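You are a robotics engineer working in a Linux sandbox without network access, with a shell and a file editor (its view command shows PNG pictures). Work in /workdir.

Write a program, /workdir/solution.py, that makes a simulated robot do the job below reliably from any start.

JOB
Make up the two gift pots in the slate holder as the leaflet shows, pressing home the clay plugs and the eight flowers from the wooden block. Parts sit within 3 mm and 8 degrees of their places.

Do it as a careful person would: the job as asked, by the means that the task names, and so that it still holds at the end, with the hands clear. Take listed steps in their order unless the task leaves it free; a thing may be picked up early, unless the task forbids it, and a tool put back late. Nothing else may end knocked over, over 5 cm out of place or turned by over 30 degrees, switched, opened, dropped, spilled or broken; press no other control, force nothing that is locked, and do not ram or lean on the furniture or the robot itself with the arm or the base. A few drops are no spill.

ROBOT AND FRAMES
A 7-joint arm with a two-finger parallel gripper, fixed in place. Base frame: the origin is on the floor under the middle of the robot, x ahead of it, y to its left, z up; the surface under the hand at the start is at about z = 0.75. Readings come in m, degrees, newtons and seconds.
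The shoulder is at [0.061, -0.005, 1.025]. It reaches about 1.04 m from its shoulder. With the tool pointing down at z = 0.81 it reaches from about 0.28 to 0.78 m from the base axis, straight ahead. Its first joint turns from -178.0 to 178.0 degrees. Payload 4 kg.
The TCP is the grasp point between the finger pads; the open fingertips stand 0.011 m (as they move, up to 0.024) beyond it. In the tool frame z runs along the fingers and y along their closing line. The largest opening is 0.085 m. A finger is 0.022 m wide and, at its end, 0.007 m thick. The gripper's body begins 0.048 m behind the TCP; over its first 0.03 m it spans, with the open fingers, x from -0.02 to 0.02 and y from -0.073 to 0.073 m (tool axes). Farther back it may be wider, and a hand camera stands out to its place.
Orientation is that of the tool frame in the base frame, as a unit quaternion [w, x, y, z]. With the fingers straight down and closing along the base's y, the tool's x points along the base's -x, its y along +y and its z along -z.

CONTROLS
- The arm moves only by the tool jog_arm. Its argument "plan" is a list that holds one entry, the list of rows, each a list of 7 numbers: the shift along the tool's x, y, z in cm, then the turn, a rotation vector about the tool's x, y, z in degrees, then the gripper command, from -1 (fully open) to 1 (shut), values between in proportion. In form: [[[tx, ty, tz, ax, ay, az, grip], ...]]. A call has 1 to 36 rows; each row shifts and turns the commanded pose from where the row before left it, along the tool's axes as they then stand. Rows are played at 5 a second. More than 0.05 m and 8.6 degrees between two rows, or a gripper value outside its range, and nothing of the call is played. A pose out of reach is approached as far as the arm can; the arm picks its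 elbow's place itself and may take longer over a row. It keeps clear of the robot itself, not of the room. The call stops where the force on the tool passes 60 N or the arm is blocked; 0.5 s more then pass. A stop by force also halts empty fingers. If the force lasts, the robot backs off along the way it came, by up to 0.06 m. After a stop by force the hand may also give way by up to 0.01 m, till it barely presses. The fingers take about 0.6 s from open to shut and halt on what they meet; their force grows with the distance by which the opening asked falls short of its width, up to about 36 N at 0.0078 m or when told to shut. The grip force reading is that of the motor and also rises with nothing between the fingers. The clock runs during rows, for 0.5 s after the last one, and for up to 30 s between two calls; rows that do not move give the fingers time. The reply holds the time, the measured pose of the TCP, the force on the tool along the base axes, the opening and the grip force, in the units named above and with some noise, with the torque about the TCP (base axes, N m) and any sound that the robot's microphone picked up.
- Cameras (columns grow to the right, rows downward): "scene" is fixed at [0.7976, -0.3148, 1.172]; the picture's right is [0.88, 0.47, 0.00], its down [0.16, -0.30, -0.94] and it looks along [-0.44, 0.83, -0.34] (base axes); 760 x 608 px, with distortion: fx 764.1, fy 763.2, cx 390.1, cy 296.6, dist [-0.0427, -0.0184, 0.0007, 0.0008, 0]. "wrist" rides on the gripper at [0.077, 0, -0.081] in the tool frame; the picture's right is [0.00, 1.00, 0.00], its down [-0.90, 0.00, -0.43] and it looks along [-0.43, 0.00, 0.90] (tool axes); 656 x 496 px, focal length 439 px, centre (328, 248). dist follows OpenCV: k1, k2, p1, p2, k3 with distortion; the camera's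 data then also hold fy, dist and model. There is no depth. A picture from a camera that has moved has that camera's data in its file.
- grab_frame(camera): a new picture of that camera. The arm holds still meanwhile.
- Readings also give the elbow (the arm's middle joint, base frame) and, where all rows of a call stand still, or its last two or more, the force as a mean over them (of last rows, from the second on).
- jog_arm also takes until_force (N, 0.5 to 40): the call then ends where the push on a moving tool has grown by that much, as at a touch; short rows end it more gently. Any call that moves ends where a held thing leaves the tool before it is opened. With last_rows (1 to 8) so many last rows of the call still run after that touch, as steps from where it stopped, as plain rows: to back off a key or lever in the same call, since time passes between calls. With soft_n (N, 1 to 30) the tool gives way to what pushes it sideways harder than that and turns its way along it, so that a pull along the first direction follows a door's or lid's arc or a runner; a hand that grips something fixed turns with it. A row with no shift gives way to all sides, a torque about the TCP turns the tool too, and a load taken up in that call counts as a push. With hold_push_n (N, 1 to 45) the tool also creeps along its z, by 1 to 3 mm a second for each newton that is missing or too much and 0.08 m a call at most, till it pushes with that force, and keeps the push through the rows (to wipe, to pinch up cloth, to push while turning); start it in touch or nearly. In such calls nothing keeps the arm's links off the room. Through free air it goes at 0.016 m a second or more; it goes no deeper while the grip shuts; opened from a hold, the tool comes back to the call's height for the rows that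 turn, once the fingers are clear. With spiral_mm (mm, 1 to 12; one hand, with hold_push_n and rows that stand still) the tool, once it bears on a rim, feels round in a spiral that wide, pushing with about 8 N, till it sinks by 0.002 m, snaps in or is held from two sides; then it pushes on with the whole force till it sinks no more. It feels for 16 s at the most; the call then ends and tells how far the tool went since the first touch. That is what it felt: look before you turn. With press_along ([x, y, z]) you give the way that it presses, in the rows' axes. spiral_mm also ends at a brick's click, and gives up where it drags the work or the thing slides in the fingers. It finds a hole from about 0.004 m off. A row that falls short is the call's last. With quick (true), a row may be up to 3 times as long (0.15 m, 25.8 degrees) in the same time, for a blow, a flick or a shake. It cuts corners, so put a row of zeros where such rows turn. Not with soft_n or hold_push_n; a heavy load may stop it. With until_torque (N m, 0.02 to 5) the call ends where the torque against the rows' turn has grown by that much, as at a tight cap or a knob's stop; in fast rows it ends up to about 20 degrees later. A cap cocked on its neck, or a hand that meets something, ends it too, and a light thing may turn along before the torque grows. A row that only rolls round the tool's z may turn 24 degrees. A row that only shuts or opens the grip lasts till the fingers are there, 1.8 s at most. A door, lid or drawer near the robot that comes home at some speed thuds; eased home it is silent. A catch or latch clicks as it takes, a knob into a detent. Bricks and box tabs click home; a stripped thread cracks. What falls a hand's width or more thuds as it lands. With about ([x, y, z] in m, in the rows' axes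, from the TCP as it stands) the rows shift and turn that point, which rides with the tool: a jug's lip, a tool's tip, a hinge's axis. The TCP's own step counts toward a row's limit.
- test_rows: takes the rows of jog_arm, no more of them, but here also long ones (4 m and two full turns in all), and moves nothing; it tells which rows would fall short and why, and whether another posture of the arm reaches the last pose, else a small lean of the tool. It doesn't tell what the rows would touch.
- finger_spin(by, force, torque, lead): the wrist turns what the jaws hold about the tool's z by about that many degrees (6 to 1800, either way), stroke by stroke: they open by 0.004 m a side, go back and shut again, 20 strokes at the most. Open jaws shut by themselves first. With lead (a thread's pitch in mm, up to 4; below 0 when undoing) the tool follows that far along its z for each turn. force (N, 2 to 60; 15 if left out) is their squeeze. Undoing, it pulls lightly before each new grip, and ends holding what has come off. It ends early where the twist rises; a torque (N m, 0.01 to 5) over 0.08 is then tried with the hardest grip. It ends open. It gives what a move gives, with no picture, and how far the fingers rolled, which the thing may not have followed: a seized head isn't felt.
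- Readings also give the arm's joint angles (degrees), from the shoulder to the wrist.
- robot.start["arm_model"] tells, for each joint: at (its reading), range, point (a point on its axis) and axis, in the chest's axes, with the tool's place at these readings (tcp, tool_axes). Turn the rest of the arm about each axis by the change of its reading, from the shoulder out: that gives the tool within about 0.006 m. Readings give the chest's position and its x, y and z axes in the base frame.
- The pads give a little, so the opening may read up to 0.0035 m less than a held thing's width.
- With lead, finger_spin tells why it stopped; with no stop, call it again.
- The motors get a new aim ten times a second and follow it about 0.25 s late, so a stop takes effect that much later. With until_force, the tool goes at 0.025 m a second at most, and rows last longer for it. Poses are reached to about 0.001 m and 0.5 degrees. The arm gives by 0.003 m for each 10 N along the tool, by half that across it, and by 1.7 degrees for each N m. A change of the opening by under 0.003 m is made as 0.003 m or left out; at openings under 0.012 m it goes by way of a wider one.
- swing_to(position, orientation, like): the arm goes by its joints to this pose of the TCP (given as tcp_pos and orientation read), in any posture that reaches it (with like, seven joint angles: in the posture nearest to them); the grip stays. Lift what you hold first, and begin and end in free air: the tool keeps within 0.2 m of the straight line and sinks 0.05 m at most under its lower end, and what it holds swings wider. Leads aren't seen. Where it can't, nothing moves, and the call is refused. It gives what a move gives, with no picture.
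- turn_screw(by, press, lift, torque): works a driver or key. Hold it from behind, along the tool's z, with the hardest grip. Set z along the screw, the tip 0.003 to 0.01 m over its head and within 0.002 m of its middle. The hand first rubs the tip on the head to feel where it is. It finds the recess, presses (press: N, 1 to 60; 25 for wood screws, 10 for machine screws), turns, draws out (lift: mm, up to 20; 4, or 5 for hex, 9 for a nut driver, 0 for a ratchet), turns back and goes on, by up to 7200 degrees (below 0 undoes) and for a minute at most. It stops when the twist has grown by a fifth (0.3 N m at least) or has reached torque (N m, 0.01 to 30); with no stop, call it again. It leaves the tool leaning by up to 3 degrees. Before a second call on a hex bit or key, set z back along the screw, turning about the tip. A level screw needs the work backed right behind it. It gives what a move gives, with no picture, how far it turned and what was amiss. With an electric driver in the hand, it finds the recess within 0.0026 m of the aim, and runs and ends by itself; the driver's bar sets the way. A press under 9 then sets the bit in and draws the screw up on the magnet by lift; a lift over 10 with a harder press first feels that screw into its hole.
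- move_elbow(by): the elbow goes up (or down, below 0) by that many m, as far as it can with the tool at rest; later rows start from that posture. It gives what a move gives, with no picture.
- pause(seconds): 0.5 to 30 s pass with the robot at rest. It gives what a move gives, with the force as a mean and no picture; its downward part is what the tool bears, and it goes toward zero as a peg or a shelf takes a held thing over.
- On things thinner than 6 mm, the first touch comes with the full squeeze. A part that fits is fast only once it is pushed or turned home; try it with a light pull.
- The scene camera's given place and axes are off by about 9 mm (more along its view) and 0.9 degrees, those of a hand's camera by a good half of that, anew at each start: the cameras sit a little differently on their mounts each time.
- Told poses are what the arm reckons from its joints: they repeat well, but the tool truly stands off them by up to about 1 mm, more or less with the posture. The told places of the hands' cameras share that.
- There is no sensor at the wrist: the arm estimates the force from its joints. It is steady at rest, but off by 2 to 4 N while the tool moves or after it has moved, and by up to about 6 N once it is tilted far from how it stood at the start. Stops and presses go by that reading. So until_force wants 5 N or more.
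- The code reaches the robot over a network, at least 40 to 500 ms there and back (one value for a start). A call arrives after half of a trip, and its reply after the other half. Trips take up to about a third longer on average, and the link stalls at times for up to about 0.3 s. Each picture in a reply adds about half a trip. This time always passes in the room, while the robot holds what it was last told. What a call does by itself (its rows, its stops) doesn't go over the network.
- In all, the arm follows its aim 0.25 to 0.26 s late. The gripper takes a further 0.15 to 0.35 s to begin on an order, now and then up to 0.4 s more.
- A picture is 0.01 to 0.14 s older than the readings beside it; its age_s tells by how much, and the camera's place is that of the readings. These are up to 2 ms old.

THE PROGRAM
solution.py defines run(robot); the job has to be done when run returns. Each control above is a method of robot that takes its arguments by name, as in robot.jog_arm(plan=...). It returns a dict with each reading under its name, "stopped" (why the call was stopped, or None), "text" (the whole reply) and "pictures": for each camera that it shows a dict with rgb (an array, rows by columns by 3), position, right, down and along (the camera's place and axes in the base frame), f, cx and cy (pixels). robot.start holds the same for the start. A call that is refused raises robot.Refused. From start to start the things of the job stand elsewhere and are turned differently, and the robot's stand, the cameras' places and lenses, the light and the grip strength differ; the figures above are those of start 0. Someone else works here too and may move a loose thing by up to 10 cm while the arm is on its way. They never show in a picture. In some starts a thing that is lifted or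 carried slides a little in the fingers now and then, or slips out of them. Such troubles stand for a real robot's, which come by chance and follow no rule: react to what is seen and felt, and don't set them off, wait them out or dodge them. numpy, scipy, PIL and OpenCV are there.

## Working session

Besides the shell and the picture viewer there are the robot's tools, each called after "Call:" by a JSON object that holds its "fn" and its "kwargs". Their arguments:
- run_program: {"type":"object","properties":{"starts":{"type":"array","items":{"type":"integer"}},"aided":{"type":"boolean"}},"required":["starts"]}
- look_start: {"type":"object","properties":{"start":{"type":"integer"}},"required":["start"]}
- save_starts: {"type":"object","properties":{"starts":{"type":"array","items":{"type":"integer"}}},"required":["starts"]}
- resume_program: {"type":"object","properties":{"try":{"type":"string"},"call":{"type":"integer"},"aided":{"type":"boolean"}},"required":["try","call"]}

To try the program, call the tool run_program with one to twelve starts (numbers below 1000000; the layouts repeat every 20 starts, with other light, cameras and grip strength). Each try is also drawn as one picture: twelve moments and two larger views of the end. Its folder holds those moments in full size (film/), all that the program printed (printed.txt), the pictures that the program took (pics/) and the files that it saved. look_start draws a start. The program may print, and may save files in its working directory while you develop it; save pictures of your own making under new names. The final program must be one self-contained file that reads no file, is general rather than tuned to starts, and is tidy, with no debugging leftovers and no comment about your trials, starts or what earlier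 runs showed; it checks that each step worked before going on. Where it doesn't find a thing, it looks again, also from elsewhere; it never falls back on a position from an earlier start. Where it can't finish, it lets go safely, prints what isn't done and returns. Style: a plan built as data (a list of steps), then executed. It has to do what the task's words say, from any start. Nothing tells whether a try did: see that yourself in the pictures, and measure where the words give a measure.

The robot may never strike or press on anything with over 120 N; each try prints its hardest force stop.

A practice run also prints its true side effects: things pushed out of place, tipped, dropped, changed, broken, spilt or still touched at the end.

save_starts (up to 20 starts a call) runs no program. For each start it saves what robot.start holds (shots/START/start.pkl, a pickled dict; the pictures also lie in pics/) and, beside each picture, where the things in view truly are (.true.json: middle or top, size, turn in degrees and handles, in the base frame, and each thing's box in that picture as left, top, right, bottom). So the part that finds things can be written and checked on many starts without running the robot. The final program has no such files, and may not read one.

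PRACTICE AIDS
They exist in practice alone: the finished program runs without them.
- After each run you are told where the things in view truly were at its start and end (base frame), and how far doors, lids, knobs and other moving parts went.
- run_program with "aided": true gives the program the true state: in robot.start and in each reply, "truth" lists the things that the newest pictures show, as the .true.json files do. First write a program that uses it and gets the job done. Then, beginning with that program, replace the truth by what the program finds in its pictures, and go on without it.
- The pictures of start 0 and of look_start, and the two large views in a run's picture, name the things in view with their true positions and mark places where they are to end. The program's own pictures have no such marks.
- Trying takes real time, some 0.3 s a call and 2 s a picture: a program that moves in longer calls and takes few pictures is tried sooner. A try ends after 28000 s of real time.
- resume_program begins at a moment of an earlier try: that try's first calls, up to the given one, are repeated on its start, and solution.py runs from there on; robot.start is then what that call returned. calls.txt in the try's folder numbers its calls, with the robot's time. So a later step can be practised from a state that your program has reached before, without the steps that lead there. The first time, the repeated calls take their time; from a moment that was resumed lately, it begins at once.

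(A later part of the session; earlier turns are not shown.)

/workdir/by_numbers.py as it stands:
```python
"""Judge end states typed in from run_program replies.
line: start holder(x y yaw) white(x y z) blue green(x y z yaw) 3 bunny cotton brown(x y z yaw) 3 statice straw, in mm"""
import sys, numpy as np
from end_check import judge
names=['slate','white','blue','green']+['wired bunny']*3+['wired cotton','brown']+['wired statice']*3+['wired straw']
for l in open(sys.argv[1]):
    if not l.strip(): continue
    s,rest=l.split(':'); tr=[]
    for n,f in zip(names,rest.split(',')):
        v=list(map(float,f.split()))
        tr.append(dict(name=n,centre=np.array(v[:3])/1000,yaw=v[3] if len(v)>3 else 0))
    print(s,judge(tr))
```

```bash
cd /workdir && cat > ends071.txt <<'EOF'
183: 365 491 774 106, 378 440 796, 351 543 796, 378 440 802 -134, 374 426 854, 367 451 854, 393 444 854, 378 440 869, 351 543 802 -14, 340 553 851, 365 547 851, 347 528 851, 351 543 868
184: 393 325 774 -129, 425 367 796, 359 284 796, 425 367 802 -129, 439 372 854, 423 352 854, 413 376 854, 425 367 869, 359 284 802 -130, 348 294 851, 374 289 851, 357 270 851, 359 284 868
185: 419 43 774 -82, 411 94 796, 426 -7 796, 411 94 802 159, 416 108 854, 420 83 854, 396 92 854, 411 94 869, 426 -7 802 158, 432 7 851, 435 -19 851, 411 -9 851, 426 -7 868
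186: 411 435 774 -59, 384 480 796, 437 390 796, 384 480 802 -61, 397 472 854, 371 473 854, 384 495 854, 384 480 869, 437 390 802 179, 438 405 851, 450 382 851, 424 383 851, 437 390 868
187: 573 9 774 -109, 590 59 796, 555 -40 796, 590 59 802 -109, 601 68 854, 593 44 854, 576 64 854, 590 59 869, 555 -40 802 13, 541 -35 851, 566 -29 851, 559 -54 851, 555 -40 868
188: 448 384 774 -36, 405 414 796, 490 353 796, 405 414 802 85, 420 413 854, 397 402 854, 399 428 854, 405 414 869, 490 353 802 84, 484 367 851, 505 352 851, 481 341 851, 490 353 868
189: 254 550 774 -45, 217 588 796, 291 512 796, 217 588 802 -45, 231 584 854, 206 577 854, 213 602 854, 217 588 869, 291 512 802 75, 287 527 851, 306 508 851, 281 502 851, 291 512 868
190: 236 546 774 40, 196 512 796, 275 580 796, 196 512 802 160, 201 526 854, 206 501 854, 181 510 854, 196 512 869, 275 580 802 161, 260 577 851, 280 594 851, 285 568 851, 275 580 868
191: 405 438 774 90, 407 386 796, 405 490 796, 407 386 802 -28, 422 386 854, 400 373 854, 399 399 854, 407 386 869, 405 490 802 -31, 398 503 851, 420 489 851, 397 477 851, 405 490 868
192: 370 398 774 -34, 327 427 796, 413 370 796, 327 427 802 -153, 342 426 854, 319 415 854, 321 441 854, 327 427 869, 413 370 802 -154, 406 384 851, 427 369 851, 404 358 851, 413 370 868
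EOF
python3 by_numbers.py ends071.txt; cmp solution.py runs/071_start192/solution.py && cmp solution.py runs/070_start173/solution.py && echo same file; grep -n -E "open\(|pickle|truth|DBG|imwrite|\.save\(" solution.py
```

```text
183 whi 1.7 | blu 2.0 | gre 1.7 +0° | bro 2.0 +0° | bun 1.4 | bun 1.6 | bun 1.8 | sta 1.9 | sta 1.6 | sta 1.6 | cot 1.7 | str 2.0
184 whi 1.7 | blu 1.4 | gre 1.7 +0° | bro 1.4 -1° | bun 1.6 | bun 1.5 | bun 1.4 | sta 0.6 | sta 1.0 | sta 1.0 | cot 1.7 | str 1.4
185 whi 0.9 | blu 1.5 | gre 0.9 +1° | bro 1.5 +0° | bun 1.0 | bun 1.0 | bun 1.4 | sta 1.6 | sta 1.4 | sta 1.6 | cot 0.9 | str 1.5
186 whi 0.5 | blu 0.9 | gre 0.5 -2° | bro 0.9 -2° | bun 1.2 | bun 0.5 | bun 0.4 | sta 1.0 | sta 1.5 | sta 0.6 | cot 0.5 | str 0.9
187 whi 0.8 | blu 1.1 | gre 0.8 +0° | bro 1.1 +2° | bun 1.0 | bun 0.6 | bun 0.3 | sta 0.9 | sta 0.9 | sta 1.9 | cot 0.8 | str 1.1
188 whi 1.1 | blu 0.4 | gre 1.1 +1° | bro 0.4 +0° | bun 0.4 | bun 0.8 | bun 0.9 | sta 0.4 | sta 0.1 | sta 0.1 | cot 1.1 | str 0.4
189 whi 1.3 | blu 1.3 | gre 1.3 +0° | bro 1.3 +0° | bun 1.0 | bun 1.3 | bun 0.8 | sta 1.0 | sta 1.5 | sta 0.7 | cot 1.3 | str 1.3
190 whi 0.6 | blu 1.0 | gre 0.6 +0° | bro 1.0 +1° | bun 0.2 | bun 0.7 | bun 0.4 | sta 0.5 | sta 1.1 | sta 1.1 | cot 0.6 | str 1.0
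191 whi 2.0 | blu 0.0 | gre 2.0 +2° | bro 0.0 -1° | bun 2.0 | bun 1.5 | bun 2.5 | sta 1.0 | sta 0.5 | sta 0.5 | cot 2.0 | str 0.0
192 whi 0.1 | blu 1.1 | gre 0.1 +1° | bro 1.1 +0° | bun 0.6 | bun 0.1 | bun 0.8 | sta 1.7 | sta 1.6 | sta 1.7 | cot 0.1 | str 1.1
same file
```

View /workdir/runs/071_start190/film.png

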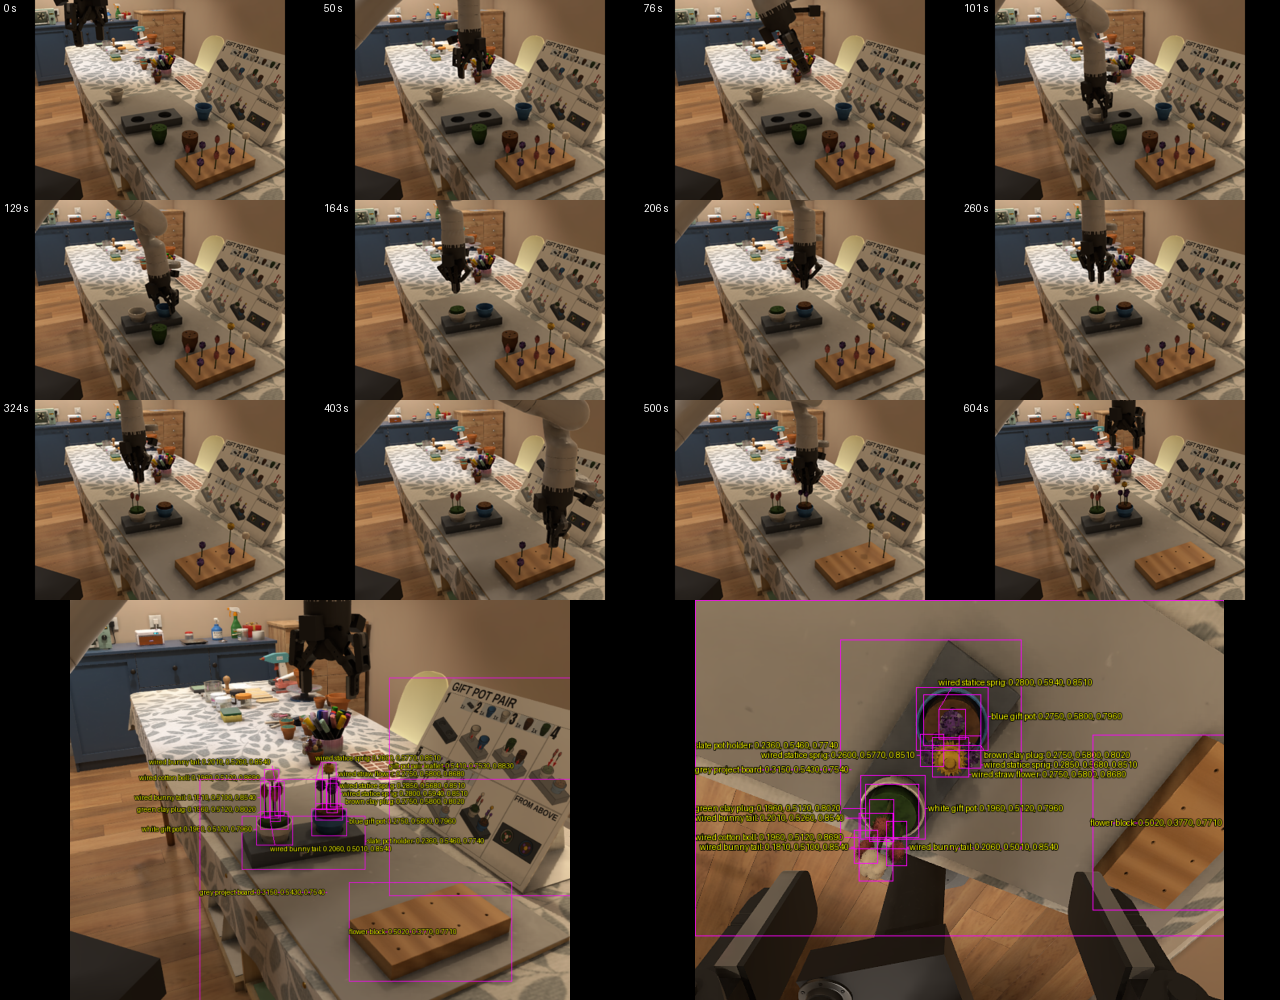

